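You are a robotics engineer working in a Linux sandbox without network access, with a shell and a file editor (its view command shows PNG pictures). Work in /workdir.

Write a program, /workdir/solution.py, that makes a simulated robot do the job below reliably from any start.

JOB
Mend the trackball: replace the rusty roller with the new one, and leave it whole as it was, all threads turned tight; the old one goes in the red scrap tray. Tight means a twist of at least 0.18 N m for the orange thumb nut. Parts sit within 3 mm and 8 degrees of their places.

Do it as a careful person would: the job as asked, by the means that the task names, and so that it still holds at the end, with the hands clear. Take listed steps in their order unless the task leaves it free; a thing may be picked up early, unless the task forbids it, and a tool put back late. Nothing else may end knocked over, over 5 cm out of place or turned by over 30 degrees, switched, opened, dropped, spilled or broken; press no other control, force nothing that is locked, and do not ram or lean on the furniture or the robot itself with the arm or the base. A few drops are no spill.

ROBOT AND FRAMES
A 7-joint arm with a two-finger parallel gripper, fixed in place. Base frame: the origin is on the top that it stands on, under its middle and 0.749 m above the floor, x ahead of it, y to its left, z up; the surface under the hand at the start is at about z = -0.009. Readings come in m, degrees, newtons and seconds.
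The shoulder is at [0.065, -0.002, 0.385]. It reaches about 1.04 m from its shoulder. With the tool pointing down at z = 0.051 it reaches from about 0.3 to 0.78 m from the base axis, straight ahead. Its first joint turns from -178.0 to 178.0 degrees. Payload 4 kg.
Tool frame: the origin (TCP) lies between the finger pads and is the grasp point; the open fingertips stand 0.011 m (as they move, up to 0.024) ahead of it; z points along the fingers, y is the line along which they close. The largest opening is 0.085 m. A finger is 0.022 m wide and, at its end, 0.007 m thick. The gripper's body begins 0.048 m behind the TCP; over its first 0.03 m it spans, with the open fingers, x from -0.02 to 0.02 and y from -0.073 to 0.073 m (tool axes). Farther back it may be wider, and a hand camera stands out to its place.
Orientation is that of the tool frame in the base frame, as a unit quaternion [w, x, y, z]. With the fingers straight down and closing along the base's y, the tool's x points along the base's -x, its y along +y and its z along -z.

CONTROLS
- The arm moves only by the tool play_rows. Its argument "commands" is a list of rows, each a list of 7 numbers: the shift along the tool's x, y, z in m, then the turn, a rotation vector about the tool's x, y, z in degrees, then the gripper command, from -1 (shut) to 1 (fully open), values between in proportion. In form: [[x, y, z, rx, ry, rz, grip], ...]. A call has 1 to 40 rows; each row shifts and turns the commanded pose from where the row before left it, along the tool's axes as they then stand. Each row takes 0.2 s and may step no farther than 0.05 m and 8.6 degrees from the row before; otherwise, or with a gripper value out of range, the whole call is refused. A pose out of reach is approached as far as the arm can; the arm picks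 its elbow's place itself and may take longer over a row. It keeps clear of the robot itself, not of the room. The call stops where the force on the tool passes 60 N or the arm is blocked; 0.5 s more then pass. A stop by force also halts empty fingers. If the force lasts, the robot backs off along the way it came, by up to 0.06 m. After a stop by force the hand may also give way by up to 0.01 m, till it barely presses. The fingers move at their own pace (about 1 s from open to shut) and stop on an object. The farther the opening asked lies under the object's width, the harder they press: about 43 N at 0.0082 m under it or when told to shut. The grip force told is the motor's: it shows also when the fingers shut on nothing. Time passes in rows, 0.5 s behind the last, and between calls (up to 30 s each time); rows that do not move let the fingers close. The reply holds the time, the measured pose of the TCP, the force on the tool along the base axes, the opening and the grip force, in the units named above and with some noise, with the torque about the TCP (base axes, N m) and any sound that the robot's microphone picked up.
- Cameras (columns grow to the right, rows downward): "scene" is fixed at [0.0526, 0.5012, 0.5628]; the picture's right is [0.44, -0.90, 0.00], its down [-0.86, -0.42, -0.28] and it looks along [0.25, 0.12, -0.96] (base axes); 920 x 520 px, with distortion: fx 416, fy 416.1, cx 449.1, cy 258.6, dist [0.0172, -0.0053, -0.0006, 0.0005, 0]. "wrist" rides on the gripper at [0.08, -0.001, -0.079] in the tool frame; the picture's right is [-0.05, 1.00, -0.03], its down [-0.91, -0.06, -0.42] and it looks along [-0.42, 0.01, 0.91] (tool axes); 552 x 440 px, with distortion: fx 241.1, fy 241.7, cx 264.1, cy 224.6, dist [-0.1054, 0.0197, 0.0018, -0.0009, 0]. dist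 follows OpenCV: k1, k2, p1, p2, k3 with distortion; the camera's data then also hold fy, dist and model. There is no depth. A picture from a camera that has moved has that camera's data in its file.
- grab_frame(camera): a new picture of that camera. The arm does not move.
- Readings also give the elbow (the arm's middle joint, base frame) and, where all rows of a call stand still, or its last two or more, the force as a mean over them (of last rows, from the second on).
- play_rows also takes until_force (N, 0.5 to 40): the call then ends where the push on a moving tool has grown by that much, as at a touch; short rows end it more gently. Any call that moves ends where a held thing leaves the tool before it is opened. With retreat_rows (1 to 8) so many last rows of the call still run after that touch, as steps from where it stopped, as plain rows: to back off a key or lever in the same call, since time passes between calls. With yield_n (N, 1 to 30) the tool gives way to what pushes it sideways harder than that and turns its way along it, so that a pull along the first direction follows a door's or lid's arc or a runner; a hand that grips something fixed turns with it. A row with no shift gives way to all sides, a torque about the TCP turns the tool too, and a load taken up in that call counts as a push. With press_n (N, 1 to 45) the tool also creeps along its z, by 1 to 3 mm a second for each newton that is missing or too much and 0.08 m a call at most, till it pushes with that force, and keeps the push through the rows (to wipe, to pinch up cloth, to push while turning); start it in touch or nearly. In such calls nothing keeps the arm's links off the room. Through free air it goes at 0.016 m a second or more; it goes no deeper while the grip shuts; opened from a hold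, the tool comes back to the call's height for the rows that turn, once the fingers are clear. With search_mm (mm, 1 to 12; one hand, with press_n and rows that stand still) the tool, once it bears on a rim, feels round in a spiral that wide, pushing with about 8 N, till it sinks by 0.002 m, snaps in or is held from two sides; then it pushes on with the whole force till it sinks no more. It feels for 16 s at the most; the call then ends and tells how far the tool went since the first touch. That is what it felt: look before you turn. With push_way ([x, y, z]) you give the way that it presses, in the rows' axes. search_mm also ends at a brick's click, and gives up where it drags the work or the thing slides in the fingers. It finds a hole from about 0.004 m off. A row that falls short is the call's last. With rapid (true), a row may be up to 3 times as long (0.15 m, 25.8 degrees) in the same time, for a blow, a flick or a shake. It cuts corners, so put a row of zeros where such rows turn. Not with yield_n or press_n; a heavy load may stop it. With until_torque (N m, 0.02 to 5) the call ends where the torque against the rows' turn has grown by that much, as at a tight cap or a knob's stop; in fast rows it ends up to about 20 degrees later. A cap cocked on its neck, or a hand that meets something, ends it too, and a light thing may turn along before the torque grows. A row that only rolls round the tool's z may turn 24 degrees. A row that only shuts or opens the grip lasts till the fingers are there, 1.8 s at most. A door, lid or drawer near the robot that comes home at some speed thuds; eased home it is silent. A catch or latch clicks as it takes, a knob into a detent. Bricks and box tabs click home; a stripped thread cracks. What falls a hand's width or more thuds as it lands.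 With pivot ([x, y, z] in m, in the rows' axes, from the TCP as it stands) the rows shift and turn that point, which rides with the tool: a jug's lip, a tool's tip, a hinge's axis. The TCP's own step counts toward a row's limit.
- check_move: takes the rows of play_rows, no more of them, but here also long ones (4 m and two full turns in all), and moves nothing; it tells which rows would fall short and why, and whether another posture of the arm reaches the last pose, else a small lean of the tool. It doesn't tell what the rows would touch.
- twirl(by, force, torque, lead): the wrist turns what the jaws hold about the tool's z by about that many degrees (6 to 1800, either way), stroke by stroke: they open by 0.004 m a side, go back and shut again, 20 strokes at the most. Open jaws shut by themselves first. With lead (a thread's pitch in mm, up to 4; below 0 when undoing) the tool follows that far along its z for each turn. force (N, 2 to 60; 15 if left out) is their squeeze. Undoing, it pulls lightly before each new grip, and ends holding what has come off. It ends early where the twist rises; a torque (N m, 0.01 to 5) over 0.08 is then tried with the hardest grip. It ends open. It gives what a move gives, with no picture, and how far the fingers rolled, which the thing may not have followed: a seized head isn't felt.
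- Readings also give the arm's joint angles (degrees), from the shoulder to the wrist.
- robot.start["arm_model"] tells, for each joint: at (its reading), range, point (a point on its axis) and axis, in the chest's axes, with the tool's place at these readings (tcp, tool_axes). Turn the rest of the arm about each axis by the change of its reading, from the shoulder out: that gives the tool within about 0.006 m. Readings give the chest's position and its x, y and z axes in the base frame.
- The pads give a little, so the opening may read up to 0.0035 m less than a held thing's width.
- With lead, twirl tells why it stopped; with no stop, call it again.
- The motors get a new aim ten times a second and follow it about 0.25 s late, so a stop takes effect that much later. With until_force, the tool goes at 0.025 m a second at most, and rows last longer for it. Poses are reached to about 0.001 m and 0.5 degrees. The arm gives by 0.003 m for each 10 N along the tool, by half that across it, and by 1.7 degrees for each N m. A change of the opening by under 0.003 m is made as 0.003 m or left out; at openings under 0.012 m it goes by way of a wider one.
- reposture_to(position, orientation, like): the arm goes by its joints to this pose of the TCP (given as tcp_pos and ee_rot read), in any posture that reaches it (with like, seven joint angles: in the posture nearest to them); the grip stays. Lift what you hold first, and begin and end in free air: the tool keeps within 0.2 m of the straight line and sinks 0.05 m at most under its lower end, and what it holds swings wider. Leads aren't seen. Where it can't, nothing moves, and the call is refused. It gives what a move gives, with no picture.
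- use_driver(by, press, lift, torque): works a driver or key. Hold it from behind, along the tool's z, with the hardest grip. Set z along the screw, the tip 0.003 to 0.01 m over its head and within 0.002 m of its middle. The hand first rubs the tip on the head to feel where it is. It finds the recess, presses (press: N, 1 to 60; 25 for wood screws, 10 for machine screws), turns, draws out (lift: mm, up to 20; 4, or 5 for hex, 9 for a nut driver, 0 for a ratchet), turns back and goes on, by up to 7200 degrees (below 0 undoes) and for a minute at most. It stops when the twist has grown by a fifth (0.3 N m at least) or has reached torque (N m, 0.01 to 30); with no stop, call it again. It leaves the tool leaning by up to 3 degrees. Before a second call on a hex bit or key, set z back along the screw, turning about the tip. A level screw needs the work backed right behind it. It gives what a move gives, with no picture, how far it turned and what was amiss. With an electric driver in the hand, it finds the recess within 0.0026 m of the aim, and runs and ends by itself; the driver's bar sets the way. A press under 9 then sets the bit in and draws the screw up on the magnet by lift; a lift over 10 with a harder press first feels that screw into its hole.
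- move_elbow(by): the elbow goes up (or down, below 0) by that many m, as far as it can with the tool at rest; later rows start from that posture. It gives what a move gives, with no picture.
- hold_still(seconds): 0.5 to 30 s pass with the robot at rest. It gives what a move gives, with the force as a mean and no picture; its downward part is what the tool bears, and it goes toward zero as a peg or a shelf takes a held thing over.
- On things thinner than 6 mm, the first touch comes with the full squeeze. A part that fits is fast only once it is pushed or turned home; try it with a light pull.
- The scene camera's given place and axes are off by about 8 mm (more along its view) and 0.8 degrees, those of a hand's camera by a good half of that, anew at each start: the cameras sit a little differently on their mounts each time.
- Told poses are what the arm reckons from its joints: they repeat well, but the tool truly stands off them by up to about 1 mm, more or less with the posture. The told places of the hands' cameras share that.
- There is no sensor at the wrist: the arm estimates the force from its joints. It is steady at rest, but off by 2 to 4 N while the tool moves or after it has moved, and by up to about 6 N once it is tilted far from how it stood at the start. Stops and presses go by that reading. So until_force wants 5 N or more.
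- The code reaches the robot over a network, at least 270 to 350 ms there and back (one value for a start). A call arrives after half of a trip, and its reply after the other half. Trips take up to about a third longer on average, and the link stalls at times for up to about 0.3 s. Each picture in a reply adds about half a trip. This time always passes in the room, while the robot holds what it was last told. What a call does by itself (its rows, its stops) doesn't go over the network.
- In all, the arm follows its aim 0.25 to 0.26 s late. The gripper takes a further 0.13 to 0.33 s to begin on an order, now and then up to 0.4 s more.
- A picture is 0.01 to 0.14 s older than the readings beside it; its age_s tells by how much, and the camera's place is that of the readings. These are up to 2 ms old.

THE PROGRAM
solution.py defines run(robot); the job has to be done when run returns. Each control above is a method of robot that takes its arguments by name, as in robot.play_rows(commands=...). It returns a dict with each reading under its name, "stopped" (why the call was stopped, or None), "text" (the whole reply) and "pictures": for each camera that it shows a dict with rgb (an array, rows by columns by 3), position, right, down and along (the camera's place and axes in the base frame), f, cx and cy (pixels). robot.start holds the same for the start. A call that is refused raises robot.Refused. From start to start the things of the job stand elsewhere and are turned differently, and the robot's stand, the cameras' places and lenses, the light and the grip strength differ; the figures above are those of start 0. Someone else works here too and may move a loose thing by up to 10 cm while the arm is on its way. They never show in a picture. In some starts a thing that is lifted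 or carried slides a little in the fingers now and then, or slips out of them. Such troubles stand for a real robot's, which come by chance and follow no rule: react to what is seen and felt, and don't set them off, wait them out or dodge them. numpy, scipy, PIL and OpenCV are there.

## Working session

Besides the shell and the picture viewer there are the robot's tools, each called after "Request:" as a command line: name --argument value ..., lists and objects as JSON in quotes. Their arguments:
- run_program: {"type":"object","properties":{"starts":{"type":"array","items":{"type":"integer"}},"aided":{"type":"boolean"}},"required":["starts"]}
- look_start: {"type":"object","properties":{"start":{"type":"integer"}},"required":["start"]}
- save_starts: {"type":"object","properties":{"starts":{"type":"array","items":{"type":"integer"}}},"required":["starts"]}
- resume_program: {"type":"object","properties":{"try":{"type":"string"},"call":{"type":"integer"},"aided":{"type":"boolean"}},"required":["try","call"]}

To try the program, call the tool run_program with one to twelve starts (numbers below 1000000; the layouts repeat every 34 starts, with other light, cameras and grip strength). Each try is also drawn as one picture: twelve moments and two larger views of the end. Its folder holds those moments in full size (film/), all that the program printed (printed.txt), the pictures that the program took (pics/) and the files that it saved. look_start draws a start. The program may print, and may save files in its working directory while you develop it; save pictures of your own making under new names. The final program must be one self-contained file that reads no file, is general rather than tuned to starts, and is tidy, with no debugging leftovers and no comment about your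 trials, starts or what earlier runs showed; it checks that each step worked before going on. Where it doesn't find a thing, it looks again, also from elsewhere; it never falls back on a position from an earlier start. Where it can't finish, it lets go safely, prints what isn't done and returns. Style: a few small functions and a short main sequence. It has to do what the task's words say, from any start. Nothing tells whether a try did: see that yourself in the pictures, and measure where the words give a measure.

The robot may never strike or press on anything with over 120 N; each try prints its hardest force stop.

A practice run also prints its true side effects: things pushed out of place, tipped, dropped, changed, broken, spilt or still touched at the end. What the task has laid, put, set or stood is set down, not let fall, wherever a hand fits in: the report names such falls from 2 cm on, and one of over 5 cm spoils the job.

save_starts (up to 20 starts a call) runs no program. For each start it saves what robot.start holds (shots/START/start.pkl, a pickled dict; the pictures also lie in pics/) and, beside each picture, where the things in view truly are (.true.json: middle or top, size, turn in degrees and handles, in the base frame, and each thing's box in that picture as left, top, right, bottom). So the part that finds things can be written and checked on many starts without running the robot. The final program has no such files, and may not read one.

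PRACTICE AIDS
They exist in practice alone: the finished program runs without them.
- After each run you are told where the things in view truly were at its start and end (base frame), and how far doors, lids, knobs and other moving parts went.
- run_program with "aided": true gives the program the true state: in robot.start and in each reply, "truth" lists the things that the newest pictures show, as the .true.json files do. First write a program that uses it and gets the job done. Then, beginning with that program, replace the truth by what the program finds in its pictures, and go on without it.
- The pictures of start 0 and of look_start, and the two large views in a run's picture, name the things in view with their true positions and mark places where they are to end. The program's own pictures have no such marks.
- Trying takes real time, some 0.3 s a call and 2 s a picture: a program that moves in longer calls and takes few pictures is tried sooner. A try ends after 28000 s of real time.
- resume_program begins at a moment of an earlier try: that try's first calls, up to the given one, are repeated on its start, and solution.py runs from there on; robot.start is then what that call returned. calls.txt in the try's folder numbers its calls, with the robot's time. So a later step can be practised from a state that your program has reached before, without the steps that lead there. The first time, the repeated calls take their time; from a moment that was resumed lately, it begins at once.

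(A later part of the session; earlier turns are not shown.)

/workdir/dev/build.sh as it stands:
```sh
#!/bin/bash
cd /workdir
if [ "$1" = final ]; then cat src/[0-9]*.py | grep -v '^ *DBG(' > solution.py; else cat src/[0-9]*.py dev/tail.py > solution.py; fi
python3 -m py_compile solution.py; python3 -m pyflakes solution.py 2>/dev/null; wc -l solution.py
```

```bash
cd /workdir; cat src/6_job.py
```

```text
# ---------------------------------------------------------------- the steps of the job

STROKE = 120        # a stroke on a nut turns the wrist this far to either side
THREAD = 5.5        # how far a nut runs down its stud
PUSH = 8            # the arm is sprung down by this much, so that the trackball doesn't turn along
TIGHT = 0.22        # N m


def survey(bench):
    """Measure the trackball, the table's height and the hand's camera. Gives the high pictures."""
    hand, base = bench.hand, bench.base
    side = np.copysign(90, hand.roll)

    def look(roll, offset, height=None):
        hand.opening = WIDE
        hand.travel(over(base.pose, roll, offset), height)
        return hand.look()

    bench.seek(base, CLOSED, [hand.overview()])
    views = [look(side, (-40, 0, 0), SURVEY_HEIGHT)]
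    bench.seek(base, CLOSED, views)
    views += [look(side, (-40, 60, 0)), look(side, (-10, -60, 0)),
              look(0, (-40, 0, 0)), look(-side, (0, 0, 0))]
    lid, height = posed(COVER, frame((0, 0, -4))), NUT_SEATS[0][2, 3]
    pose, scale, error = calibrate(views, lid, raised(base.pose, height), 1, np.eye(4))

    touch = at_fingertips(upright(apply(pose, (48 * scale, 38 * scale, 0)), bearing(hand.pose[:, 0])), 0)
    hand.set_fingers(0)
    hand.travel(touch)
    hand.go(line(hand.pose, raised(touch, 18)))
    if not hand.feel(raised(touch, -18), 8, 1.5):
        raise Trouble("the cover was not felt")
    pose[2, 3] = hand.pose[2, 3] - fingertip(0)
    hand.rise()
    views.append(look(-side, (-40, 0, 0), SURVEY_HEIGHT))

    pose, scale, error = calibrate(views, lid, pose, scale, error)
    DBG('survey', pose[:3, 3].round(1), round(scale, 3), error[:3, 3].round(1), turn_of(error).round(2), [round(view.support(scaled(lid, scale), pose), 2) for view in views])
    if min(view.support(scaled(lid, scale), pose) for view in views) < 0.4:
        raise Trouble("the pictures of the trackball don't agree")
    base.pose, base.shape = raised(pose, -height * scale), scaled(CLOSED[:-1], scale)
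    bench.table, bench.scale = base.pose[2, 3], scale
    hand.camera_error, hand.cruise = error, bench.table + 150
    return views[0], views[-1]


def unscrew(bench, nut):
    hand = bench.hand
    hand.regrip(-STROKE, nut.opening)
    hand.spring(-PUSH)
    hand.follow(hand.rolling(60 - STROKE, 6))
    hand.spring(PUSH)
    for stroke in range(20):
        hand.follow(hand.rolling(STROKE))
        if stroke >= 8:
            start = hand.pose
            if hand.tug(3.2) and not hand.feel(raised(start, 16), 10, 3):
                bench.grasp = frame((0, 0, -THREAD)) @ bench.grasp
                return
            hand.spring(-3.2)
        hand.regrip(-STROKE, nut.opening)
    raise Trouble("a thumb nut does not come off")


def unplug(bench, sensor):
    hand = bench.hand
    for pull in (10, 15, 20):
        if hand.tug(pull):
            return
        hand.go(line(hand.pose, raised(hand.pose, -pull), 3))
    raise Trouble(f"the {sensor.name} does not come out")


def stand_up(bench, part):
    """Give a part that has fallen over a quarter turn toward upright, and set it down again."""
    up = part.pose[2, :3]
    rest = part.rests[1 if up[2] < -0.7 else 0]
    turn = turn_between(up, rest[2, :3])
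    across = turn / norm(turn)
    extent = corners_of(part.shape) @ across
    point = np.array([0, 0, part.top[2] * bench.scale - 6]) + across * (extent.min() + extent.max()) / 2
    axes = frame(point)
    axes[:3, :3] = np.c_[np.cross(across, up), across, up]
    width, usual_width = np.ptp(extent), part.width
    grips = [at_fingertips(axes @ frame(turn=(0, pitch, 0)) @ upright((0, 0, -3), yaw), width)
             for pitch in range(0, 66, 5) for yaw in (0, 180)]
    goals = [bench.spot_of(part) @ yaw @ rest for yaw in ANY_YAW]
    bothers = bench.bothers(part, [part.pose @ grip for grip in grips]) * 1.2
    bothers += [bench.bothers(part, [goal @ grip for goal in goals]).min() for grip in grips]
    DBG('stand_up', bothers.round())
    try:
        part.width = width
        bench.take(part, bench.handiest(part, [part.pose @ grips[bothers.argmin()]]))
        bench.set_down(goals)
    finally:
        part.width = usual_width


def lift_out(bench, part):
    """Get a part into the fingers, from its seat or from wherever it lies."""
    hand = bench.hand
    bench.reach_for(part)
    for _ in range(3):
        if len(part.rests) > 1 and part.pose[2, 2] < 0.8:
            stand_up(bench, part)
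            bench.reach_for(part)
    part.seated = norm((bench.base.pose @ part.seat - part.pose)[:3, 3]) < 4
    tool = bench.grip_for(part)
    if part.seated and part.kind == "nut":
        tool = raised(tool, THREAD)     # the fingers have to pass over the cover's ring
    bench.take(part, tool)
    if part.seated and part.loosen:
        part.loosen(bench, part)
    part.seated = False
    hand.go(line(hand.pose, raised(hand.pose, 15), 4))


def take_off(bench, part):
    lift_out(bench, part)
    bench.park()


def look_inside(bench):
    """Tell the open base's front from its back."""
    base, before = bench.base, bench.base.pose
    base.shape, base.period = scaled(BASE, bench.scale), 360
    bench.find(base, lambda: over(base.pose, 0, (-40, 0, 0)))
    if base.pose[:3, 0] @ before[:3, 0] < 0:
        for part in bench.parts:
            part.seat = spin(180) @ part.seat


def rusty_seat(bench):
    """Which of the two seats holds the rusty roller."""
    base = bench.base
    barrels = [apply(seat, box(range(-10, 11), range(-4, 5), [6])) for seat in ROLLER_SEATS]
    for roll in (0, 90, -90):
        view = bench.find(base, lambda: over(base.pose, roll, (-40, 0, 0)))
        rgb, _ = view.sample(view.project(apply(base.pose, np.multiply(barrels, bench.scale))))
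        rust = tone(rgb, "rust").mean(1)
        DBG('rust', rust.round(2))
        if abs(rust[0] - rust[1]) > 0.2:
            return rust.argmax()
    raise Trouble("neither roller looks rusty")


def scrap(bench, roller):
    tray = bench.scrap_tray

    def goals():
        places = [frame((x, y, 4 + 12.7 * bench.scale)) for x, y in product((-20, 0, 20), repeat=2)]
        return [tray.pose @ place @ yaw @ side
                for place, yaw, side in product(places, ANY_YAW[::2], ANY_SIDE_UP)]

    lift_out(bench, roller)
    bench.find(tray, lambda: bench.tool_for(goals()))
    bench.set_down(goals())
    bench.find(tray, lambda: bench.hand.pose)
    if apart(roller.pose, tray.pose) > 45:
        raise Trouble("the rusty roller missed the scrap tray")


def bring(bench, part, turns=STILL):
    """Bring a part over its seat. Gives the tool pose that seats it, and a picture of the seat."""
    def tool():
        return bench.tool_for([bench.base.pose @ part.seat @ turn for turn in turns])

    if part.seated:     # it went in badly, so begin afresh
        take_off(bench, part)
    lift_out(bench, part)
    overhang = bench.grasp[1, 3]
    view = bench.find(bench.base, lambda: tool() @ frame((-0.5 * abs(overhang), 1.5 * overhang, 0)))
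    bench.hand.travel(tool())
    bench.check_grasp()
    return tool(), view


def check_seat(bench, part, forces=()):
    """Feel with the shut fingers that a part is down in its seat, after pressing it till it snaps."""
    hand = bench.hand
    part.pose, part.seated = bench.base.pose @ part.seat, True
    top = part.pose @ bench.sized(upright(part.top, 0))
    home = bench.handiest(part, [at_fingertips(top @ turn, 0) for turn in ANY_YAW[::6]])
    hand.rise()
    hand.set_fingers(0)
    hand.travel(home)
    hand.settle(raised(home, 16), 1.5)
    hand.feel(raised(home, -6), 8)
    DBG('touch', part.name, (hand.pose - home)[:3, 3].round(1))
    for force in forces:
        if "snap" not in hand.heard:
            hand.stand(8, press_n=force, yield_n=2)
            DBG('press', force, (hand.pose - home)[:3, 3].round(1))
    if forces and "snap" not in hand.heard:
        hand.spring(-2.5)
    if abs(hand.pose[2, 3] - home[2, 3]) > 1.8:
        raise Trouble(f"the {part.name} is not down in its seat")
    hand.rise()


def put_in(bench, part, depth, turns=STILL):
    tool, _ = bring(bench, part, turns)
    nudges = (0, 0), (1.6, 0), (-1.6, 0), (0, 1.4), (0, -1.4), (3.2, 0), (-3.2, 0)
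    for nudge in nudges:
        if bench.lower(shifted(tool, (tool @ bench.grasp)[:3, :2] @ nudge), depth, within=0.5) < 2.7:
            bench.release()
            return check_seat(bench, part)
    raise Trouble(f"the {part.name} does not go into its place")


def enter(bench, tool, force, rim):
    """Lower the held part onto its peg or into its socket, and feel round if it stops rim high."""
    hand = bench.hand
    if bench.lower(tool, 16, force, 0.3) > rim:
        hand.stand(5, press_n=force, search_mm=3)
        DBG('searched', (hand.pose - tool)[:3, 3].round(1))
        if hand.pose[2, 3] - tool[2, 3] > rim:
            raise Trouble(f"the {bench.held.name} does not go into its place")


def plug_in(bench, sensor):
    tool, _ = bring(bench, sensor)
    bench.hand.heard = ""
    enter(bench, tool, 9, 4.5)
    bench.release()
    check_seat(bench, sensor, (20, 35, 45))


def tighten(hand, nut, height, run_on):
    """Turn a nut on, slowly at the end, and let go. Gives the twist that it withstood."""
    hand.spring(height - hand.pose[2, 3])
    hand.go(hand.rolling(STROKE))
    idle, twists = hand.twist, []
    hand.set_fingers(0)
    hand.spring(-PUSH)
    spare = 0.28 - max(hand.twist - idle, 0)
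    if run_on and spare > 0.1 and hand.follow(hand.rolling(20 - STROKE, 12), until_torque=spare):
        hand.spring(-PUSH)
    for _ in range(6):
        hand.follow(hand.rolling(hand.roll - (4 if hand.twist - idle < 0.4 else 1)))
        twists.append(hand.twist)
    DBG('push', hand.force, round(hand.pose[2, 3] - height, 1), round(hand.roll), idle, round(spare, 2))
    hand.spring(PUSH)
    hand.set_fingers(nut.opening)
    DBG('nip', round(np.mean(twists[2:]) - hand.twist, 2), np.round(np.array(twists) - hand.twist, 2), hand.twist)
    return np.mean(twists[2:]) - hand.twist


def screw_on(bench, nut):
    hand = bench.hand
    tool, view = bring(bench, nut, [spin(90), spin(-90)])
    seat = bench.base.pose @ nut.seat
    stud = fit([view], scaled(STUD_END, bench.scale), seat, (1, 1, 0, 0, 0, 0), (3, 2))
    DBG('stud', Thing('stud', scaled(STUD_END, bench.scale), 0), view, stud, (stud - seat)[:2, 3].round(1))
    enter(bench, shifted(tool, (stud - seat)[:3, 3] + THREAD * UP), 12, 3)
    nut.seated, nut.pose = True, seat
    hand.follow(hand.rolling(-STROKE, 12))
    hand.set_fingers(nut.opening)
    bench.held = None
    height = bench.grip_for(nut)[2, 3] + THREAD
    was_tight = False
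    for _ in range(30):
        tight = tighten(hand, nut, height, run_on=not was_tight) > TIGHT
        if tight and was_tight:
            return check_seat(bench, nut)
        was_tight = tight
    raise Trouble("a thumb nut does not get tight")


def free_hand(bench):
    """Get the hand empty and clear of the work."""
    hand, part = bench.hand, bench.held
    if part and (part.seated or hand.width < 3):
        if not part.seated:
            part.pose, part.astray = hand.pose @ bench.grasp, True
        bench.held = None
        hand.set_fingers(part.opening)
    hand.rise()
    if bench.held:
        bench.park()
        hand.rise()


def attempt(step, bench, *arguments):
    """Do a step, starting it afresh if it goes wrong."""
    for count in range(1, 6):
        try:
            DBG('STEP', step.__name__, *[a.name for a in arguments if isinstance(a, Thing)])
            free_hand(bench)
            return step(bench, *arguments)
        except (Trouble, bench.hand.robot.Refused) as trouble:
            print(f"{step.__name__}, try {count}: {trouble}")
            DBG('TROUBLE', trouble)
    raise Trouble(f"{step.__name__} keeps failing")


# ---------------------------------------------------------------- the job

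THUMB_NUT = Thing("thumb nut", NUT, 0, NUT_RESTS, 24.6,
                  grips_at((0, 0, 7.7), 4.7, ANY_YAW[:12]), (0, 0, 15.4), unscrew)
THE_COVER = Thing("cover", COVER, 180, STILL, 8, grips_at((0, 54.2, 12), 5, EITHER_WAY), (48, 38, 4))
THE_BALL = Thing("ball", BALL, 0, BALL_RESTS, 57.2, grips_at((0, 0, 0), 8, ANY_YAW[:12]), (0, 0, 28.6))
A_SENSOR = Thing("sensor", SENSOR, 360, SENSOR_RESTS, 18,
                 grips_at((0, 0, 26), 7, STILL), (0, 0, 33.1), unplug)
A_ROLLER = Thing("new roller", NEW_ROLLER, 360, ROLLER_RESTS, 15.8,
                 grips_at((0, 0, 0), 7, ANY_SIDE_UP), (0, 0, 7.9))


def open_up(bench):
    views = attempt(survey, bench)
    bench.seek(bench.scrap_tray, SCRAP_TRAY, views)
    bench.seek(bench.spares_tray, SPARES_TRAY, views)
    nuts = [bench.add_part(THUMB_NUT, seat) for seat in NUT_SEATS]
    cover = bench.add_part(THE_COVER, COVER_SEAT)
    bench.plan_spots([cover] + nuts, views)
    for part in nuts + [cover]:
        attempt(take_off, bench, part)
    attempt(look_inside, bench)
    for seat in SENSOR_SEATS:
        bench.add_part(A_SENSOR, seat)
    attempt(take_off, bench, bench.add_part(THE_BALL, BALL_SEAT))


def swap_roller(bench):
    worn = attempt(rusty_seat, bench)
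    sensor = bench.all("sensor")[worn]
    rusty = bench.add_part(replace(A_ROLLER, name="rusty roller", shape=RUSTY_ROLLER), ROLLER_SEATS[worn])
    bench.add_part(replace(A_ROLLER, name="sound roller"), ROLLER_SEATS[1 - worn])
    attempt(take_off, bench, sensor)
    attempt(scrap, bench, rusty)
    new = bench.add_part(A_ROLLER)
    new.seat, new.pose = rusty.seat, raised(bench.spares_tray.pose, 20 * bench.scale)
    attempt(put_in, bench, new, 18, ANY_SIDE_UP)
    attempt(plug_in, bench, sensor)


def close_up(bench):
    attempt(put_in, bench, *bench.all("ball"), 14, ANY_YAW)
    attempt(put_in, bench, *bench.all("cover"), 26)
    bench.base.shape, bench.base.period = scaled(CLOSED[:-1], bench.scale), 180
    for nut in bench.all("nut"):
        attempt(screw_on, bench, nut)


def run(robot):
    bench = Bench(Hand(robot))
    to_do = {"open the trackball": open_up, "swap the roller": swap_roller, "close it again": close_up}
    try:
        for name, stage in list(to_do.items()):
            stage(bench)
            del to_do[name]
    except Trouble as trouble:
        print(f"Stopped, as {trouble}. Not done: {', '.join(to_do)}.")
```

```bash
cd /workdir; dev/build.sh; cat dev/lg.sh; cat dev/track.py; nproc; ls runs | tail -20
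```

```text
1370 solution.py
#!/bin/bash
# lg.sh run from to [width]
awk -v a=$2 -v b=$3 '{n=($1=="#")?$2:$1; if(n>=a&&n<=b)print}' /workdir/runs/$1/log.txt | grep -vE 'handiest|look<' | sed -E 's/play<//; s/<(attempt|mend|lift_out)[a-z_<]*//; s/; the commanded.*//; s/ j \[.*, (-?[0-9]+), (-?[0-9]+)\]/ j \1,\2/; s/stopped in row/STOP/; s/the force on the tool changed by as much as was asked/force/; s/the torque grew by the amount asked/torque/; s/, /,/g' | cut -c1-${4:-150}
exec(open('/workdir/dev/L.py').read())
st,log,shots=load(sys.argv[1]); last={}
a,b=(int(x) for x in sys.argv[3:5]) if len(sys.argv)>3 else (0,9999)
for i,(n,kw,o) in enumerate(log,1):
    if n=='grab_frame' and a<=i<=b:
        s=[(np.round(np.multiply(t['centre'],1e3)).astype(int).tolist(),int(t.get('yaw',0)),t.get('tilt')) for t in o.get('truth') or [] if sys.argv[2] in t['name'] and 'centre' in t]
        if s and s!=last: print(i,*s); last=s
2
017_start1
017_start2
017_start30
017_start7
018_start1
018_start2
018_start7
018_start8
019_start21
019_start29
019_start30
019_start4
020_start135
020_start21
020_start237
020_start340
020_start4
020_start445
020_start553
020_start658
```

Request:
run_program --starts '[4,340,445,658,2,29,30,7]' --aided true

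```text
start 4: the program ran to its end; ended at 1177 s after 585 calls; force stops 0; side effects: none; picture: runs/021_start4/film.png
truly, at the start (base frame, m): trackball base middle [0.548, 0.241, 0.031], turned -167.0 degrees; new roller middle [0.757, 0.38, 0.013], turned 168.0 degrees; red ball middle [0.548, 0.241, 0.047], turned -167.0 degrees; trackball cover middle [0.548, 0.241, 0.062], turned -167.0 degrees; optical sensor middle [0.585, 0.212, 0.032], turned -77.0 degrees; orange thumb nut middle [0.605, 0.254, 0.063], turned -167.0 degrees; orange thumb nut middle [0.491, 0.227, 0.063], turned -167.0 degrees; scrap top [0.173, 0.204, -0.003], turned -141.0 degrees; trackball leaflet middle [0.542, -0.038, 0.126], turned -171.0 degrees; red lead plug middle [0.322, -0.141, -0.001], turned -168.0 degrees; red lead plug middle [0.283, -0.149, -0.001], turned -168.0 degrees; red patch lead middle [0.332, -0.283, -0.005]; orange lead plug middle [0.259, -0.18, -0.001], turned 163.0 degrees; orange lead plug middle [0.244, -0.187, -0.001], turned 171.0 degrees
truly, at the end (base frame, m): trackball base middle [0.549, 0.239, 0.031], turned -168.0 degrees; red ball middle [0.549, 0.239, 0.047], turned -163.0 degrees; trackball cover middle [0.549, 0.239, 0.062], turned -168.0 degrees; orange thumb nut middle [0.606, 0.252, 0.063], turned -147.0 degrees; orange thumb nut middle [0.491, 0.227, 0.063], turned -148.0 degrees; rusty roller middle [0.199, 0.194, 0.007], turned -139.0 degrees; scrap top [0.173, 0.204, -0.003], turned -141.0 degrees; spares tray middle [0.752, 0.341, 0.004], turned 168.0 degrees; trackball leaflet middle [0.542, -0.038, 0.126], turned -171.0 degrees
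calls 585 real 2212 cpu 15

start 340: the program ran to its end; ended at 1150 s after 551 calls; force stops 0; side effects: none; picture: runs/021_start340/film.png
truly, at the start (base frame, m): trackball base middle [0.123, 0.592, 0.03], turned 120.0 degrees; new roller middle [0.247, 0.204, 0.012], turned 89.0 degrees; red ball middle [0.123, 0.592, 0.047], turned 120.0 degrees; trackball cover middle [0.123, 0.592, 0.062], turned 120.0 degrees; orange thumb nut middle [0.154, 0.54, 0.064], turned 120.0 degrees; orange thumb nut middle [0.092, 0.645, 0.064], turned 120.0 degrees; scrap top [0.125, 0.804, -0.005], turned 117.0 degrees; spares tray middle [0.205, 0.2, 0.002], turned 89.0 degrees
truly, at the end (base frame, m): trackball base middle [0.117, 0.592, 0.03], turned 113.0 degrees; new roller middle [0.144, 0.607, 0.024], turned 113.0 degrees; steel roller middle [0.125, 0.561, 0.024], turned -157.0 degrees; red ball middle [0.117, 0.592, 0.047], turned 120.0 degrees; trackball cover middle [0.117, 0.592, 0.062], turned 114.0 degrees; orange thumb nut middle [0.141, 0.536, 0.064], turned 94.0 degrees; orange thumb nut middle [0.093, 0.648, 0.064], turned -98.0 degrees; rusty roller middle [0.13, 0.809, 0.005], turned 29.0 degrees; scrap top [0.125, 0.804, -0.005], turned 117.0 degrees; trackball leaflet middle [-0.131, 0.516, 0.123], turned 91.0 degrees; red scrap tray middle [0.125, 0.804, 0.005], turned 117.0 degrees; spares tray middle [0.205, 0.2, 0.002], turned 89.0 degrees; red lead plug middle [-0.169, 0.773, -0.003], turned 126.0 degrees; red lead plug middle [-0.194, 0.786, -0.003], turned 87.0 degrees
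calls 551 real 2027 cpu 16

start 445: the program ran to its end; ended at 1229 s after 580 calls; force stops 0; side effects: none; picture: runs/021_start445/film.png
truly, at the start (base frame, m): trackball base middle [0.306, 0.47, 0.032], turned 107.0 degrees; new roller middle [0.234, 0.148, 0.015], turned 67.0 degrees; red ball middle [0.306, 0.47, 0.048], turned 107.0 degrees; trackball cover middle [0.306, 0.47, 0.062], turned 107.0 degrees; orange thumb nut middle [0.323, 0.416, 0.063], turned 107.0 degrees; orange thumb nut middle [0.29, 0.523, 0.063], turned 107.0 degrees; scrap top [0.312, 0.681, 0.0], turned 58.0 degrees; spares tray middle [0.197, 0.16, 0.007], turned 67.0 degrees
truly, at the end (base frame, m): trackball base middle [0.305, 0.469, 0.032], turned 108.0 degrees; new roller middle [0.33, 0.482, 0.027], turned 108.0 degrees; red ball middle [0.305, 0.469, 0.048], turned 108.0 degrees; trackball cover middle [0.305, 0.47, 0.062], turned 108.0 degrees; orange thumb nut middle [0.322, 0.416, 0.063], turned -32.0 degrees; orange thumb nut middle [0.287, 0.522, 0.063], turned 147.0 degrees; rusty roller middle [0.319, 0.659, 0.01], turned 58.0 degrees; scrap top [0.312, 0.681, 0.0], turned 58.0 degrees; red scrap tray middle [0.312, 0.681, 0.01], turned 58.0 degrees; spares tray middle [0.197, 0.16, 0.007], turned 67.0 degrees; trackball leaflet middle [-0.017, 0.502, 0.129], turned 76.0 degrees
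calls 580 real 2267 cpu 16

start 658: the program ran to its end; ended at 1211 s after 593 calls; force stops 0; side effects: none; picture: runs/021_start658/film.png
truly, at the start (base frame, m): trackball base middle [0.193, 0.539, 0.027], turned 73.0 degrees; new roller middle [0.249, 0.123, 0.011], turned 87.0 degrees; red ball middle [0.193, 0.539, 0.043], turned 73.0 degrees; trackball cover middle [0.193, 0.539, 0.056], turned 73.0 degrees; orange thumb nut middle [0.177, 0.487, 0.058], turned 73.0 degrees; orange thumb nut middle [0.209, 0.592, 0.058], turned 73.0 degrees; scrap top [0.327, 0.692, -0.004], turned 45.0 degrees; trackball leaflet middle [-0.034, 0.471, 0.125], turned 80.0 degrees; spares tray middle [0.211, 0.121, 0.002], turned 87.0 degrees; red scrap tray middle [0.327, 0.692, 0.005], turned 45.0 degrees
truly, at the end (base frame, m): trackball base middle [0.192, 0.54, 0.027], turned 71.0 degrees; new roller middle [0.22, 0.535, 0.022], turned 71.0 degrees; red ball middle [0.192, 0.54, 0.043], turned 72.0 degrees; trackball cover middle [0.193, 0.541, 0.056], turned 71.0 degrees; orange thumb nut middle [0.175, 0.488, 0.058], turned -106.0 degrees; orange thumb nut middle [0.21, 0.592, 0.058], turned -103.0 degrees; rusty roller middle [0.333, 0.668, 0.005], turned 71.0 degrees; scrap top [0.327, 0.692, -0.004], turned 45.0 degrees; red scrap tray middle [0.327, 0.692, 0.005], turned 45.0 degrees; trackball leaflet middle [-0.034, 0.471, 0.125], turned 80.0 degrees; red lead plug middle [-0.023, 0.737, -0.002], turned 85.0 degrees; orange lead plug middle [-0.041, 0.769, -0.002], turned 80.0 degrees; red lead plug middle [-0.085, 0.72, -0.002], turned 134.0 degrees; orange lead plug middle [-0.034, 0.809, -0.002], turned 80.0 degrees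; yellow lead plug middle [-0.028, 0.83, -0.002], turned 80.0 degrees; yellow lead plug middle [-0.021, 0.869, -0.002], turned 80.0 degrees
calls 593 real 2197 cpu 16

start 2: the program ran to its end; ended at 1126 s after 564 calls; force stops 0; side effects: none; picture: runs/021_start2/film.png
truly, at the start (base frame, m): trackball base middle [0.081, -0.465, 0.036], turned 133.0 degrees; new roller middle [0.188, -0.787, 0.019], turned 87.0 degrees; red ball middle [0.081, -0.465, 0.052], turned 133.0 degrees; trackball cover middle [0.081, -0.465, 0.066], turned 133.0 degrees; orange thumb nut middle [0.119, -0.506, 0.067], turned 133.0 degrees; orange thumb nut middle [0.042, -0.423, 0.067], turned 133.0 degrees; scrap top [0.046, -0.213, 0.004], turned 135.0 degrees; trackball leaflet middle [-0.16, -0.557, 0.132], turned 104.0 degrees; red lead plug middle [-0.252, -0.348, 0.005], turned 113.0 degrees; red lead plug middle [-0.326, -0.314, 0.006], turned 58.0 degrees; orange lead plug middle [-0.284, -0.275, 0.005], turned 99.0 degrees; orange lead plug middle [-0.291, -0.235, 0.005], turned 99.0 degrees; red patch lead middle [-0.416, -0.359, 0.003]; yellow lead plug middle [-0.292, -0.213, 0.005], turned 99.0 degrees; orange patch lead middle [-0.415, -0.276, 0.002]; yellow lead plug middle [-0.299, -0.174, 0.005], turned 99.0 degrees
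truly, at the end (base frame, m): trackball base middle [0.082, -0.465, 0.036], turned 132.0 degrees; red ball middle [0.082, -0.465, 0.052], turned 131.0 degrees; trackball cover middle [0.082, -0.466, 0.066], turned 132.0 degrees; orange thumb nut middle [0.119, -0.507, 0.067], turned -45.0 degrees; orange thumb nut middle [0.044, -0.423, 0.067], turned -30.0 degrees; rusty roller middle [0.041, -0.24, 0.013], turned 78.0 degrees; trackball leaflet middle [-0.16, -0.557, 0.132], turned 104.0 degrees; spares tray middle [0.151, -0.789, 0.01], turned 87.0 degrees; red scrap tray middle [0.046, -0.213, 0.015], turned 135.0 degrees
calls 564 real 2080 cpu 17

start 29: the program ran to its end; ended at 1160 s after 556 calls; force stops 0; side effects: none; picture: runs/021_start29/film.png
truly, at the start (base frame, m): trackball base middle [0.446, 0.267, 0.03], turned -97.0 degrees; new roller middle [0.804, 0.374, 0.011], turned 154.0 degrees; red ball middle [0.446, 0.267, 0.047], turned -97.0 degrees; trackball cover middle [0.446, 0.267, 0.062], turned -97.0 degrees; orange thumb nut middle [0.454, 0.328, 0.063], turned -97.0 degrees; orange thumb nut middle [0.438, 0.207, 0.063], turned -97.0 degrees; scrap top [0.19, 0.265, -0.006], turned -178.0 degrees; red scrap tray middle [0.19, 0.265, 0.003], turned -178.0 degrees
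truly, at the end (base frame, m): trackball base middle [0.449, 0.267, 0.03], turned -97.0 degrees; red ball middle [0.449, 0.267, 0.047], turned -99.0 degrees; trackball cover middle [0.45, 0.267, 0.062], turned -98.0 degrees; orange thumb nut middle [0.457, 0.328, 0.063], turned -58.0 degrees; rusty roller middle [0.209, 0.283, 0.004], turned -118.0 degrees; scrap top [0.19, 0.265, -0.006], turned -178.0 degrees; red scrap tray middle [0.19, 0.265, 0.003], turned -178.0 degrees; trackball leaflet middle [0.539, 0.003, 0.123], turned -171.0 degrees; spares tray middle [0.79, 0.335, 0.002], turned 154.0 degrees
calls 556 real 2034 cpu 17

start 30: the program ran to its end; ended at 1426 s after 667 calls; force stops 0; side effects: none; picture: runs/021_start30/film.png
truly, at the start (base frame, m): trackball base middle [0.044, -0.63, 0.038], turned 87.0 degrees; new roller middle [0.1, -0.83, 0.019], turned 79.0 degrees; red ball middle [0.044, -0.63, 0.055], turned 87.0 degrees; trackball cover middle [0.044, -0.63, 0.07], turned 87.0 degrees; orange thumb nut middle [0.04, -0.691, 0.071], turned 87.0 degrees; orange thumb nut middle [0.048, -0.568, 0.071], turned 87.0 degrees; scrap top [0.074, -0.255, 0.002], turned 94.0 degrees; red scrap tray middle [0.074, -0.255, 0.011], turned 94.0 degrees
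truly, at the end (base frame, m): trackball base middle [0.045, -0.629, 0.038], turned 86.0 degrees; red ball middle [0.045, -0.629, 0.054], turned 91.0 degrees; trackball cover middle [0.045, -0.63, 0.07], turned 85.0 degrees; orange thumb nut middle [0.04, -0.69, 0.071], turned 51.0 degrees; orange thumb nut middle [0.049, -0.568, 0.071], turned 150.0 degrees; rusty roller middle [0.074, -0.271, 0.012], turned 94.0 degrees; scrap top [0.074, -0.255, 0.002], turned 94.0 degrees; spares tray middle [0.057, -0.826, 0.01], turned 79.0 degrees; trackball leaflet middle [-0.203, -0.517, 0.131], turned 84.0 degrees
screw_on, try 1: the fingers missed the thumb nut
calls 667 real 2487 cpu 24

start 7: the program ran to its end; ended at 1407 s after 674 calls; force stops 0; side effects: none; picture: runs/021_start7/film.png
truly, at the start (base frame, m): trackball base middle [0.255, 0.552, 0.031], turned -177.0 degrees; new roller middle [0.43, 0.738, 0.014], turned -126.0 degrees; red ball middle [0.255, 0.552, 0.047], turned -177.0 degrees; trackball cover middle [0.255, 0.552, 0.061], turned -177.0 degrees; orange thumb nut middle [0.311, 0.555, 0.063], turned -177.0 degrees; orange thumb nut middle [0.198, 0.549, 0.063], turned -177.0 degrees; scrap top [0.063, 0.249, -0.002], turned -156.0 degrees; trackball leaflet middle [0.464, 0.295, 0.127], turned -131.0 degrees; red scrap tray middle [0.063, 0.249, 0.008], turned -156.0 degrees
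truly, at the end (base frame, m): trackball base middle [0.254, 0.554, 0.031], turned -177.0 degrees; red ball middle [0.254, 0.554, 0.047], turned 166.0 degrees; trackball cover middle [0.254, 0.555, 0.061], turned -177.0 degrees; orange thumb nut middle [0.311, 0.557, 0.063], turned 140.0 degrees; orange thumb nut middle [0.198, 0.552, 0.063], turned 125.0 degrees; rusty roller middle [0.076, 0.276, 0.008], turned -96.0 degrees; scrap top [0.063, 0.249, -0.002], turned -156.0 degrees; spares tray middle [0.464, 0.718, 0.005], turned -126.0 degrees; trackball leaflet middle [0.464, 0.295, 0.127], turned -131.0 degrees; red scrap tray middle [0.063, 0.249, 0.008], turned -156.0 degrees
calls 674 real 2561 cpu 16
```

```bash
cd /workdir; cp -r src dev/src_021; for s in 4 340 30; do echo == $s; grep '  #' runs/021_start$s/log.txt | grep -E 'lower|touch|press|searched|nip|TROUBLE|hunt|inspect|rust |stand_up' | sed -E 's/^  # //' | awk '/nip/{printf "%s ", $3; next}{print}' | cut -c1-170; done
```

```text
== 4
53 lower thumb nut [ 0.2 -0.5  0.1] 
93 lower thumb nut [-0.1  0.1  0.6] 
108 lower cover [-0.1  0.7  0.3] 
127 lower ball [-0.2 -0.3  1.7] 
132 rust [0.8 0. ] 
150 lower sensor [0.8 0.3 0.4] 
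167 lower rusty roller [ 0.2 -0.1  0. ] 
187 lower new roller [-0.4 -0.2  0.5] 
194 touch new roller [-0.  -0.6  0.3] 
211 lower sensor [-0.1 -0.1  1.4] 
218 touch sensor [0.5 0.  1.7] 
219 press 20 [0.5 0.2 0.3] 
236 lower ball [-0.4 -0.3  1.3] 
243 touch ball [ 0.2 -0.8  0.1] 
262 lower cover [ 1.1  0.2 -0.2] 
269 touch cover [1.6 0.4 0. ] 
288 lower thumb nut [-0.8  0.  -0.5] 
0.01 -0.03 0.01 0.03 0.01 0.02 0.15 0.03 0.42 0.44 428 touch thumb nut [-0.1 -0.8 -0.3] 
446 lower thumb nut [ 0.4 -0.5 -0.6] 
0.0 0.11 -0.11 0.09 -0.12 0.1 0.04 -0.04 0.4 0.52 584 touch thumb nut [-0.7 -0.4 -0.2] 
== 340
56 lower thumb nut [0.4 0.3 0.2] 
94 lower thumb nut [-0.4 -0.3  0.9] 
110 lower cover [-0.2  0.4  0.1] 
129 lower ball [-0.5  0.4  0. ] 
134 rust [0.89 0.01] 
151 lower sensor [0.7 0.5 0.4] 
168 lower rusty roller [ 0.   1.9 -0. ] 
193 lower new roller [-0.  -0.4  0.4] 
200 touch new roller [0.6 0.4 0.2] 
218 lower sensor [ 0.4 -0.2  9.2] 
219 searched [-0.5 -0.2  1.4] 
226 touch sensor [-0.3 -0.2  0.2] 
241 lower ball [-0.3  0.2  0.6] 
248 touch ball [ 0.2  0.6 -0.4] 
264 lower cover [-0.  -0.5  0.1] 
271 touch cover [ 0.4  0.5 -0.2] 
286 lower thumb nut [-0.4  0.3 -0.1] 
0.04 0.1 0.08 0.05 0.06 0.06 0.05 0.29 0.57 410 touch thumb nut [ 0.4 -0.2 -0.6] 
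426 lower thumb nut [ 0.6 -0.6  0.2] 
-0.06 0.13 -0.07 -0.06 -0.01 0.09 0.08 0.28 0.55 550 touch thumb nut [-0.6  0.4 -0.6] 
== 30
61 lower thumb nut [-0.5  0.6 -1. ] 
107 lower thumb nut [ 0.4 -0.9 -1.1] 
122 lower cover [-0.3  0.2  0.1] 
141 lower ball [-0.7 -0.7  0.9] 
146 rust [0.76 0.01] 
164 lower sensor [ 0.4 -0.5  0.3] 
181 lower rusty roller [-0.4  0.2 -0.3] 
204 lower new roller [-0.1  0.6  0.3] 
211 touch new roller [ 0.3 -0.2  0.1] 
229 lower sensor [-0.2 -0.4  1.4] 
236 touch sensor [-0.2 -1.   1.5] 
237 press 20 [-0.4 -0.9  1.1] 
238 press 35 [-0.4 -0.4 -0. ] 
254 lower ball [0.2 0.4 0.4] 
261 touch ball [ 0.4 -0.6  0.1] 
279 lower cover [ 0.3 -0.5 -0.3] 
286 touch cover [-0.2 -0.8  0.1] 
295 TROUBLE the fingers missed the thumb nut 
299 hunt thumb nut 1.0 at [193.5, -555.6, 6.0] y-0 err [-0.5, -0.6, 0.0] dy-102 tilt0
303 inspect thumb nut [1.0, 0.98] up [0. 0. 1.] at [194.2, -555.2, 5.8] y-1 err [0.2, -0.2, -0.2] dy-103 tilt0
316 lower thumb nut [ 0.6 -0.9  7.8] 
317 searched [-0.2  2.2  1.1] 
-0.01 -0.06 0.11 -0.02 0.03 -0.17 0.08 0.01 0.05 0.12 0.07 0.3 0.79 496 touch thumb nut [ 0.1 -0.5 -0.2] 
516 lower thumb nut [-1.5  0.1  1.6] 
-0.04 0.07 -0.1 -0.04 -0.05 0.05 0.02 0.0 -0.08 0.3 0.49 666 touch thumb nut [-0.1 -0.3 -0.2] 
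```

```bash
cd /workdir; cat runs/021_start4/printed.txt; ls runs/021_start4 | grep -v '^d[0-9]'; tail -3 runs/021_start4/calls.txt | cut -c1-300
```

```text
calls 585 real 2212 cpu 15
calls.txt
film
film.png
log.pkl
log.txt
pics
printed.txt
solution.py
583 1172.6 s play_rows
584 1175.9 s play_rows
585 1177.3 s play_rows
```

```bash
cd /workdir; python3 dev/track.py 021_start30 'thumb nut' 250 330; dev/lg.sh 021_start30 286 320 190
```

```text
250 ([130, -447, 6], 100, 0) ([142, -497, 6], 100, 0)
299 ([130, -447, 6], 100, 0) ([194, -555, 6], 102, 0)
312 ([130, -447, 6], 100, 0) ([47, -570, 129], 100, 0)
314 ([130, -447, 6], 100, 0) ([48, -570, 130], 100, 0)
286 t736 feel<check_seat<put_in 12 {'until_force': 8} [80.0,-684.3,87.4] F [-1.5,0.1,-0.8] T -0.16 w0.0 j 66,-5 STOP 12: force
  # 286 touch cover [-0.2 -0.8  0.1] 
287 t737 rise<check_seat<put_in 3  [79.8,-683.8,148.4] F [-3.1,-0.2,1.1] T -0.01 w0.0 j 72,-5
  # 287 STEP screw_on thumb nut 
288 t739 set_fingers<reach_for 1  [79.9,-683.7,147.9] F [-3.08,-0.11,1.07] T -0.03 w59.9 j 72,-5
289 t742 travel<find<reach_for 10  [135.6,-499.7,148.0] F [0.02,0.35,-0.81] T -0.01 w59.9 j 43,4
  # 290 spot thumb nut 1.0 at [141.1,-497.5,6.0] y-76 err [-0.9,-0.5,0.0] dy-176 tilt0
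291 t745 travel<take 5  [141.8,-497.5,147.7] F [0.6,0.7,0.2] T -0.09 w39.2 j 43,3
292 t747 settle<take 4  [141.0,-498.1,44.1] F [-0.8,-0.8,-0.8] T 0.01 w39.2 j 30,1
293 t748 feel<take 4 {'until_force': 12} [141.4,-497.3,24.2] F [-0.9,0.0,2.1] T -0.14 w39.2 j 28,1
294 t750 set_fingers<take 1  [141.5,-497.4,24.3] F [-0.91,-0.01,2.16] T -0.14 w0.0 j 28,1
295 t752 set_fingers<take 1  [141.6,-497.4,24.3] F [-0.91,0.01,2.19] T -0.13 w38.9 j 28,1
  # 295 TROUBLE the fingers missed the thumb nut 
  # 295 STEP screw_on thumb nut 
296 t754 rise<free_hand 5  [141.0,-496.7,149.0] F [-2.0,-1.2,1.1] T -0.02 w38.9 j 42,2
297 t755 set_fingers<reach_for 1  [141.0,-496.7,148.6] F [-2.02,-1.3,1.08] T -0.01 w59.9 j 42,2
298 t760 travel<wide_views<hunt 21  [102.9,-503.6,329.8] F [-0.79,-1.77,1.78] T 0.04 w59.9 j 70,83
  # 299 hunt thumb nut 1.0 at [193.5,-555.6,6.0] y-0 err [-0.5,-0.6,0.0] dy-102 tilt0
300 t764 travel<inspect<hunt 13  [179.3,-554.4,147.4] F [-1.1,-0.3,0.5] T -0.07 w59.9 j 53,64
302 t771 travel<inspect<hunt 24  [206.4,-549.0,148.4] F [-1.27,-0.72,0.87] T 0.08 w59.9 j 53,-62
  # 303 inspect thumb nut [1.0,0.98] up [0. 0. 1.] at [194.2,-555.2,5.8] y-1 err [0.2,-0.2,-0.2] dy-103 tilt0
304 t782 travel<find<reach_for 14  [193.9,-554.8,147.6] F [-2.5,0.1,1.1] T -0.02 w59.9 j 51,0
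  # 305 spot thumb nut 1.0 at [194.0,-555.1,5.8] y-2 err [-0.0,-0.1,-0.2] dy-104 tilt0
306 t785 travel<take 5  [194.4,-555.1,147.9] F [-2.85,-0.73,1.09] T -0.09 w38.9 j 52,0
307 t786 settle<take 4  [194.3,-555.3,43.8] F [-1.3,0.0,1.0] T -0.05 w38.9 j 40,0
308 t788 feel<take 4 {'until_force': 12} [193.8,-555.4,23.6] F [-1.6,-1.0,1.6] T 0.04 w38.9 j 39,0
309 t790 set_fingers<take 1  [193.7,-555.6,24.4] F [-1.71,-1.08,1.82] T 0.06 w26.5 j 39,0
310 t792 lift_out<bring<screw_on 5  [193.5,-555.1,39.7] F [-0.3,-0.2,0.2] T -0.3 w26.5 j 40,0
311 t795 travel<find<bring 11  [47.2,-570.8,147.4] F [-1.02,0.3,0.05] T -0.01 w26.5 j 52,13
  # 312 spot trackball 0.99 at [43.5,-631.7,69.5] y86 err [-0.5,-1.7,31.5] dy-0 tilt0
313 t798 travel<bring<screw_on 5  [48.3,-570.8,148.0] F [-0.59,-0.25,-0.32] T 0.08 w26.5 j 52,13
  # 314 grasp thumb nut [0. 0. 0.] [ 0. -0.  0.] 0.96 0.96 at [48.2,-570.4,129.4] y-4 err [0.2,-0.4,-0.6] dy-104 tilt0
  # 314 stud stud [0.3 0. ] at [48.2,-570.8,75.4] y-94
315 t799 settle<lower<enter 2  [48.1,-571.1,111.5] F [-1.6,0.5,1.1] T 0.02 w26.5 j 48,12
316 t802 feel<lower<enter<screw_on 13 {'until_force': 12} [48.9,-572.1,103.4] F [-1.5,-0.6,0.7] T 0.08 w26.5 j 46,12 STOP 10: force
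  # 316 lower thumb nut [ 0.6 -0.9  7.8] 
317 t807 enter<screw_on 5 {'press_n': 12,'search_mm': 3} [48.1,-569.0,96.7] F [-1.33,0.28,7.75] T -0.05 w26.5 j 45,12 the tool went since the first touch: [-0.0007,0.0031,-0.0067] STOP 5: it
  # 317 searched [-0.2  2.2  1.1] 
318 t810 screw_on 11  [47.8,-568.2,96.3] F [-3.4,3.2,2.5] T 0.05 w26.5 j 52,-93
319 t811 set_fingers<screw_on 1  [48.4,-569.7,96.2] F [-1.91,2.11,1.16] T -0.08 w38.9 j 52,-93
320 t812 spring<tighten<screw_on 1  [48.3,-569.6,96.2] F [-0.7,1.1,0.5] T -0.09 w38.9 j 52,-93
```

```bash
cd /workdir; for s in 445 658 2 29 7; do echo == $s; grep '  #' runs/021_start$s/log.txt | grep -E 'lower (new|sens|thumb)|touch (new|sens)|press|searched|nip|TROUBLE|hunt|inspect|rust |stand_up' | sed -E 's/^  # //' | awk '/nip/{printf "%s ", $3; next}{printf "%s |", $0}' ; echo; done
```

```text
== 445
53 lower thumb nut [ 0.2  1.  -1.4]  |91 lower thumb nut [ 0.9 -0.1  0.2]  |130 rust [0.77 0.01]  |147 lower sensor [-0.7  1.2 -0.4]  |187 lower new roller [-0.1 -0.  -0.1]  |194 touch new roller [ 0.3 -0.2 -0.1]  |210 lower sensor [ 0.3 -0.1  6.6]  |211 searched [ 0.3 -2.5  1.3]  |218 touch sensor [-0.5  0.2  1.5]  |219 press 20 [-0.2  1.2  0.5]  |220 press 35 [-0.8  0.3 -0.2]  |286 lower thumb nut [ 0.1 -0.5  0. ]  |0.09 0.08 0.16 0.14 0.09 0.11 0.02 0.02 0.4 0.25 442 lower thumb nut [ 0.4 -0.8 -0.2]  |0.09 0.01 0.11 0.2 -0.1 0.08 -0.03 0.03 0.27 0.57 
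== 658
57 lower thumb nut [ 0.5 -0.8 -0.3]  |99 lower thumb nut [-0.2  0.9 -0.9]  |138 rust [0.85 0.  ]  |156 lower sensor [ 0.6  0.4 -0.2]  |193 lower new roller [-0.2  0.4  4.1]  |198 lower new roller [-0.3  0.4  8.5]  |203 lower new roller [0.2 0.5 0.6]  |210 touch new roller [-0.1  1.2  0.4]  |229 lower sensor [-0.1  0.1  1.3]  |236 touch sensor [0.3 0.4 2. ]  |237 press 20 [0.2 0.6 1.6]  |238 press 35 [0.5 1.1 1.5]  |239 press 45 [0.2 0.2 0.2]  |302 lower thumb nut [-0.1 -0.9  0.1]  |0.08 -0.12 -0.11 0.06 0.06 0.07 0.07 0.07 0.49 0.38 455 lower thumb nut [-0.6 -0.3 -0.1]  |-0.04 0.03 0.02 0.08 -0.04 0.04 -0.03 0.16 0.36 0.49 
== 2
53 lower thumb nut [ 0.7 -1.6 -1.3]  |91 lower thumb nut [ 0.9 -1.4 -1.8]  |130 rust [0.68 0.  ]  |147 lower sensor [ 0.2 -0.4  0.1]  |184 lower new roller [-0.3  0.1  0.1]  |191 touch new roller [-0.4 -0.   0.2]  |209 lower sensor [ 0.2 -0.5  0. ]  |216 touch sensor [-0.8 -0.1  0.5]  |282 lower thumb nut [-0.4  0.3 -0.3]  |0.05 0.22 -0.02 0.13 -0.01 0.04 0.14 0.33 0.44 424 lower thumb nut [-0.4  0.3 -1. ]  |0.17 -0.02 0.06 -0.02 -0.08 0.03 -0.08 0.22 0.54 0.49 
== 29
54 lower thumb nut [ 0.5 -0.1 -0.2]  |92 lower thumb nut [-0.5  0.5  0.7]  |132 rust [0.6 0. ]  |149 lower sensor [ 0.4 -0.1  0.1]  |187 lower new roller [ 0.4 -0.2  0.3]  |194 touch new roller [ 0.5 -0.3 -0.1]  |214 lower sensor [-0.2  0.2  1.3]  |221 touch sensor [0.6 0.1 1.3]  |222 press 20 [1.1 0.3 1.1]  |223 press 35 [ 0.7 -0.4 -0. ]  |290 lower thumb nut [-0.5 -0.8 -0. ]  |0.07 -0.05 0.06 0.02 0.02 -0.0 0.04 0.46 0.75 431 lower thumb nut [-0.5  0.2 -0.1]  |0.02 0.05 -0.03 0.02 0.03 0.02 0.04 0.32 0.57 
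== 7
61 lower thumb nut [ 0.6 -0.4  0. ]  |107 lower thumb nut [-0.1  0.6 -1.2]  |146 rust [0.78 0.  ]  |163 lower sensor [-0.2 -0.6 -0.2]  |200 lower new roller [-0.2 -0.6 -0. ]  |207 touch new roller [0.1 1.5 0.3]  |227 lower sensor [-0.2 -0.4  7.1]  |228 searched [-0.5 -0.8  1.3]  |235 touch sensor [0.4 0.1 1.3]  |236 press 20 [ 0.5 -0.   1.1]  |237 press 35 [0.8 0.1 0.8]  |238 press 45 [-0.1 -0.4 -0.1]  |302 lower thumb nut [-0.2 -0.6  1.5]  |0.05 0.06 -0.01 0.03 -0.04 0.04 0.05 0.09 -0.02 -0.04 0.24 0.21 0.06 0.27 0.31 524 lower thumb nut [ 0.2 -0.8  1.6]  |-0.01 0.06 -0.07 0.01 0.03 0.05 -0.06 0.02 0.02 0.32 0.25 
```

```bash
cd /workdir; grep -E '  # [0-9]+ (push|nip)' runs/021_start7/log.txt | sed -n '17,32p;45,60p' | cut -c1-120; dev/lg.sh 021_start7 425 500 150 | grep -E 'until_torque|STOP'
```

```text
  # 419 push [-1.1 -3.8 13.2] -1.3 -124 -0.08 0.28 
  # 421 nip -0.02 [-0.01 -0.03  0.   -0.05  0.03 -0.08] -0.06 
  # 432 push [-1.1 -4.2 12.9] -1.5 -124 0.02 0.27 
  # 434 nip -0.04 [-0.01  0.02 -0.06 -0.11 -0.06  0.06] -0.04 
  # 446 push [-1.2 -1.6 11.9] -2.2 17 -0.13 0.2 
  # 448 nip 0.24 [0.23 0.3  0.29 0.15 0.27 0.23] -0.08 
  # 458 push [ 1.  -5.9 11.7] -2.9 97 -0.05 0.28 
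  # 460 nip 0.21 [0.38 0.36 0.28 0.15 0.14 0.27] -0.13 
  # 472 push [-0.6 -6.  11.4] -2.6 95 0.03 0.2 
  # 474 nip 0.06 [ 0.18  0.18  0.11  0.12 -0.05  0.08] 0.02 
  # 486 push [ 0.2 -4.5 11.2] -2.2 99 -0.07 0.14 
  # 488 nip 0.27 [0.48 0.35 0.32 0.32 0.24 0.21] -0.08 
  # 498 push [ 0.4 -5.2 12.2] -0.7 112 -0.16 0.22 
  # 500 nip 0.31 [0.35 0.33 0.33 0.33 0.33 0.25] -0.07 
  # 537 push [-3.1 -6.2 13.3] -0.2 -124 -0.17 0.25 
  # 539 nip -0.01 [ 0.08  0.03 -0.01 -0.02  0.02 -0.03] -0.1 
  # 628 push [-1.2 -4.5 12.1] -0.7 -124 -0.07 0.28 
  # 630 nip 0.02 [-0.04  0.03  0.03 -0.02  0.02  0.06] -0.1 
  # 641 push [-1.5 -4.7 15.5] -0.4 -123 -0.09 0.28 
  # 643 nip 0.02 [ 0.07  0.07  0.12 -0.03 -0.01  0.  ] -0.1 
  # 654 push [-0.2 -3.2 13.1] -0.2 -123 -0.17 0.28 
  # 656 nip 0.32 [0.1  0.18 0.3  0.39 0.34 0.24] -0.24 
  # 666 push [-0.4 -4.1 14.9] -0.9 106 -0.18 0.19 
  # 668 nip 0.25 [0.33 0.27 0.2  0.36 0.2  0.23] -0.04 
426 t983 tighten<screw_on 19 {'until_torque': 0.27} [196.3,551.1,87.2] F [-0.7,-5.7,13.9] T -0.1 w24.0 j 54,-132
439 t1004 tighten<screw_on 19 {'until_torque': 0.2} [196.4,551.1,87.2] F [-0.8,-0.4,1.2] T -0.36 w23.7 j 69,-3 STOP 9: torque
465 t1035 tighten<screw_on 19 {'until_torque': 0.2} [196.1,551.5,86.7] F [-0.6,-0.3,0.1] T -0.19 w24.3 j 77,73 STOP 2: torque
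479 t1052 tighten<screw_on 19 {'until_torque': 0.14} [195.9,551.3,87.4] F [-0.8,0.5,0.6] T -0.14 w24.0 j 79,73 STOP 2: torque
```

```bash
cd /workdir; dev/lg.sh 021_start658 176 204 170 | grep -v -E 'settle|travel'
```

```text
  # 177 spot scrap tray 0.69 at [326.9,694.0,7.0] y-45 err [-0.1,2.0,2.0] dy-90 tilt0
  # 177 STEP put_in new roller 
178 t475 set_fingers<reach_for 1  [321.0,669.5,142.2] F [-0.06,-0.55,-0.52] T 0.03 w60.0 j 78,-2
  # 180 spot new roller 0.73 at [248.8,121.9,11.1] y87 err [-0.2,-1.1,0.1] dy-0 tilt0
  # 182 spot new roller 0.66 at [248.6,122.5,11.1] y87 err [-0.4,-0.5,0.1] dy-0 tilt0
185 t490 feel<take 5 {'until_force': 12} [251.7,118.6,28.8] F [0.7,-0.4,0.9] T -0.25 w28.1 j -2,35
186 t492 set_fingers<take 1  [251.6,118.5,29.1] F [0.69,-0.41,1.03] T -0.27 w14.8 j -2,35
187 t494 lift_out<bring<put_in 5  [251.6,119.0,43.9] F [0.7,-0.8,-2.1] T -0.05 w14.8 j 1,35
  # 189 spot trackball 0.84 at [193.9,539.7,-0.2] y72 err [0.9,0.7,-27.2] dy-1 tilt0
  # 191 grasp new roller [0.  0.  1.8] [-0.  0. -0.] 0.05 0.16 at [221.5,535.0,121.6] y73 err [0.5,-1.0,-1.4] dy1 tilt10
193 t507 feel<lower<put_in 14 {'until_force': 7} [220.0,531.9,44.6] F [0.4,-0.1,0.3] T -0.02 w14.8 j 39,-11 STOP 10: force
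  # 193 lower new roller [-0.2  0.4  4.1] 
198 t514 feel<lower<put_in 14 {'until_force': 7} [220.3,533.4,49.0] F [-0.8,0.4,0.5] T -0.07 w14.8 j 39,-11 STOP 8: force
  # 198 lower new roller [-0.3  0.4  8.5] 
203 t522 feel<lower<put_in 14 {'until_force': 7} [219.9,530.4,41.1] F [-1.1,-0.1,1.0] T -0.13 w14.8 j 38,-11 STOP 13: force
  # 203 lower new roller [0.2 0.5 0.6] 
204 t524 set_fingers<release<put_in 1  [220.2,529.6,41.1] F [-0.9,0.18,0.46] T -0.24 w28.1 j 38,-11
```

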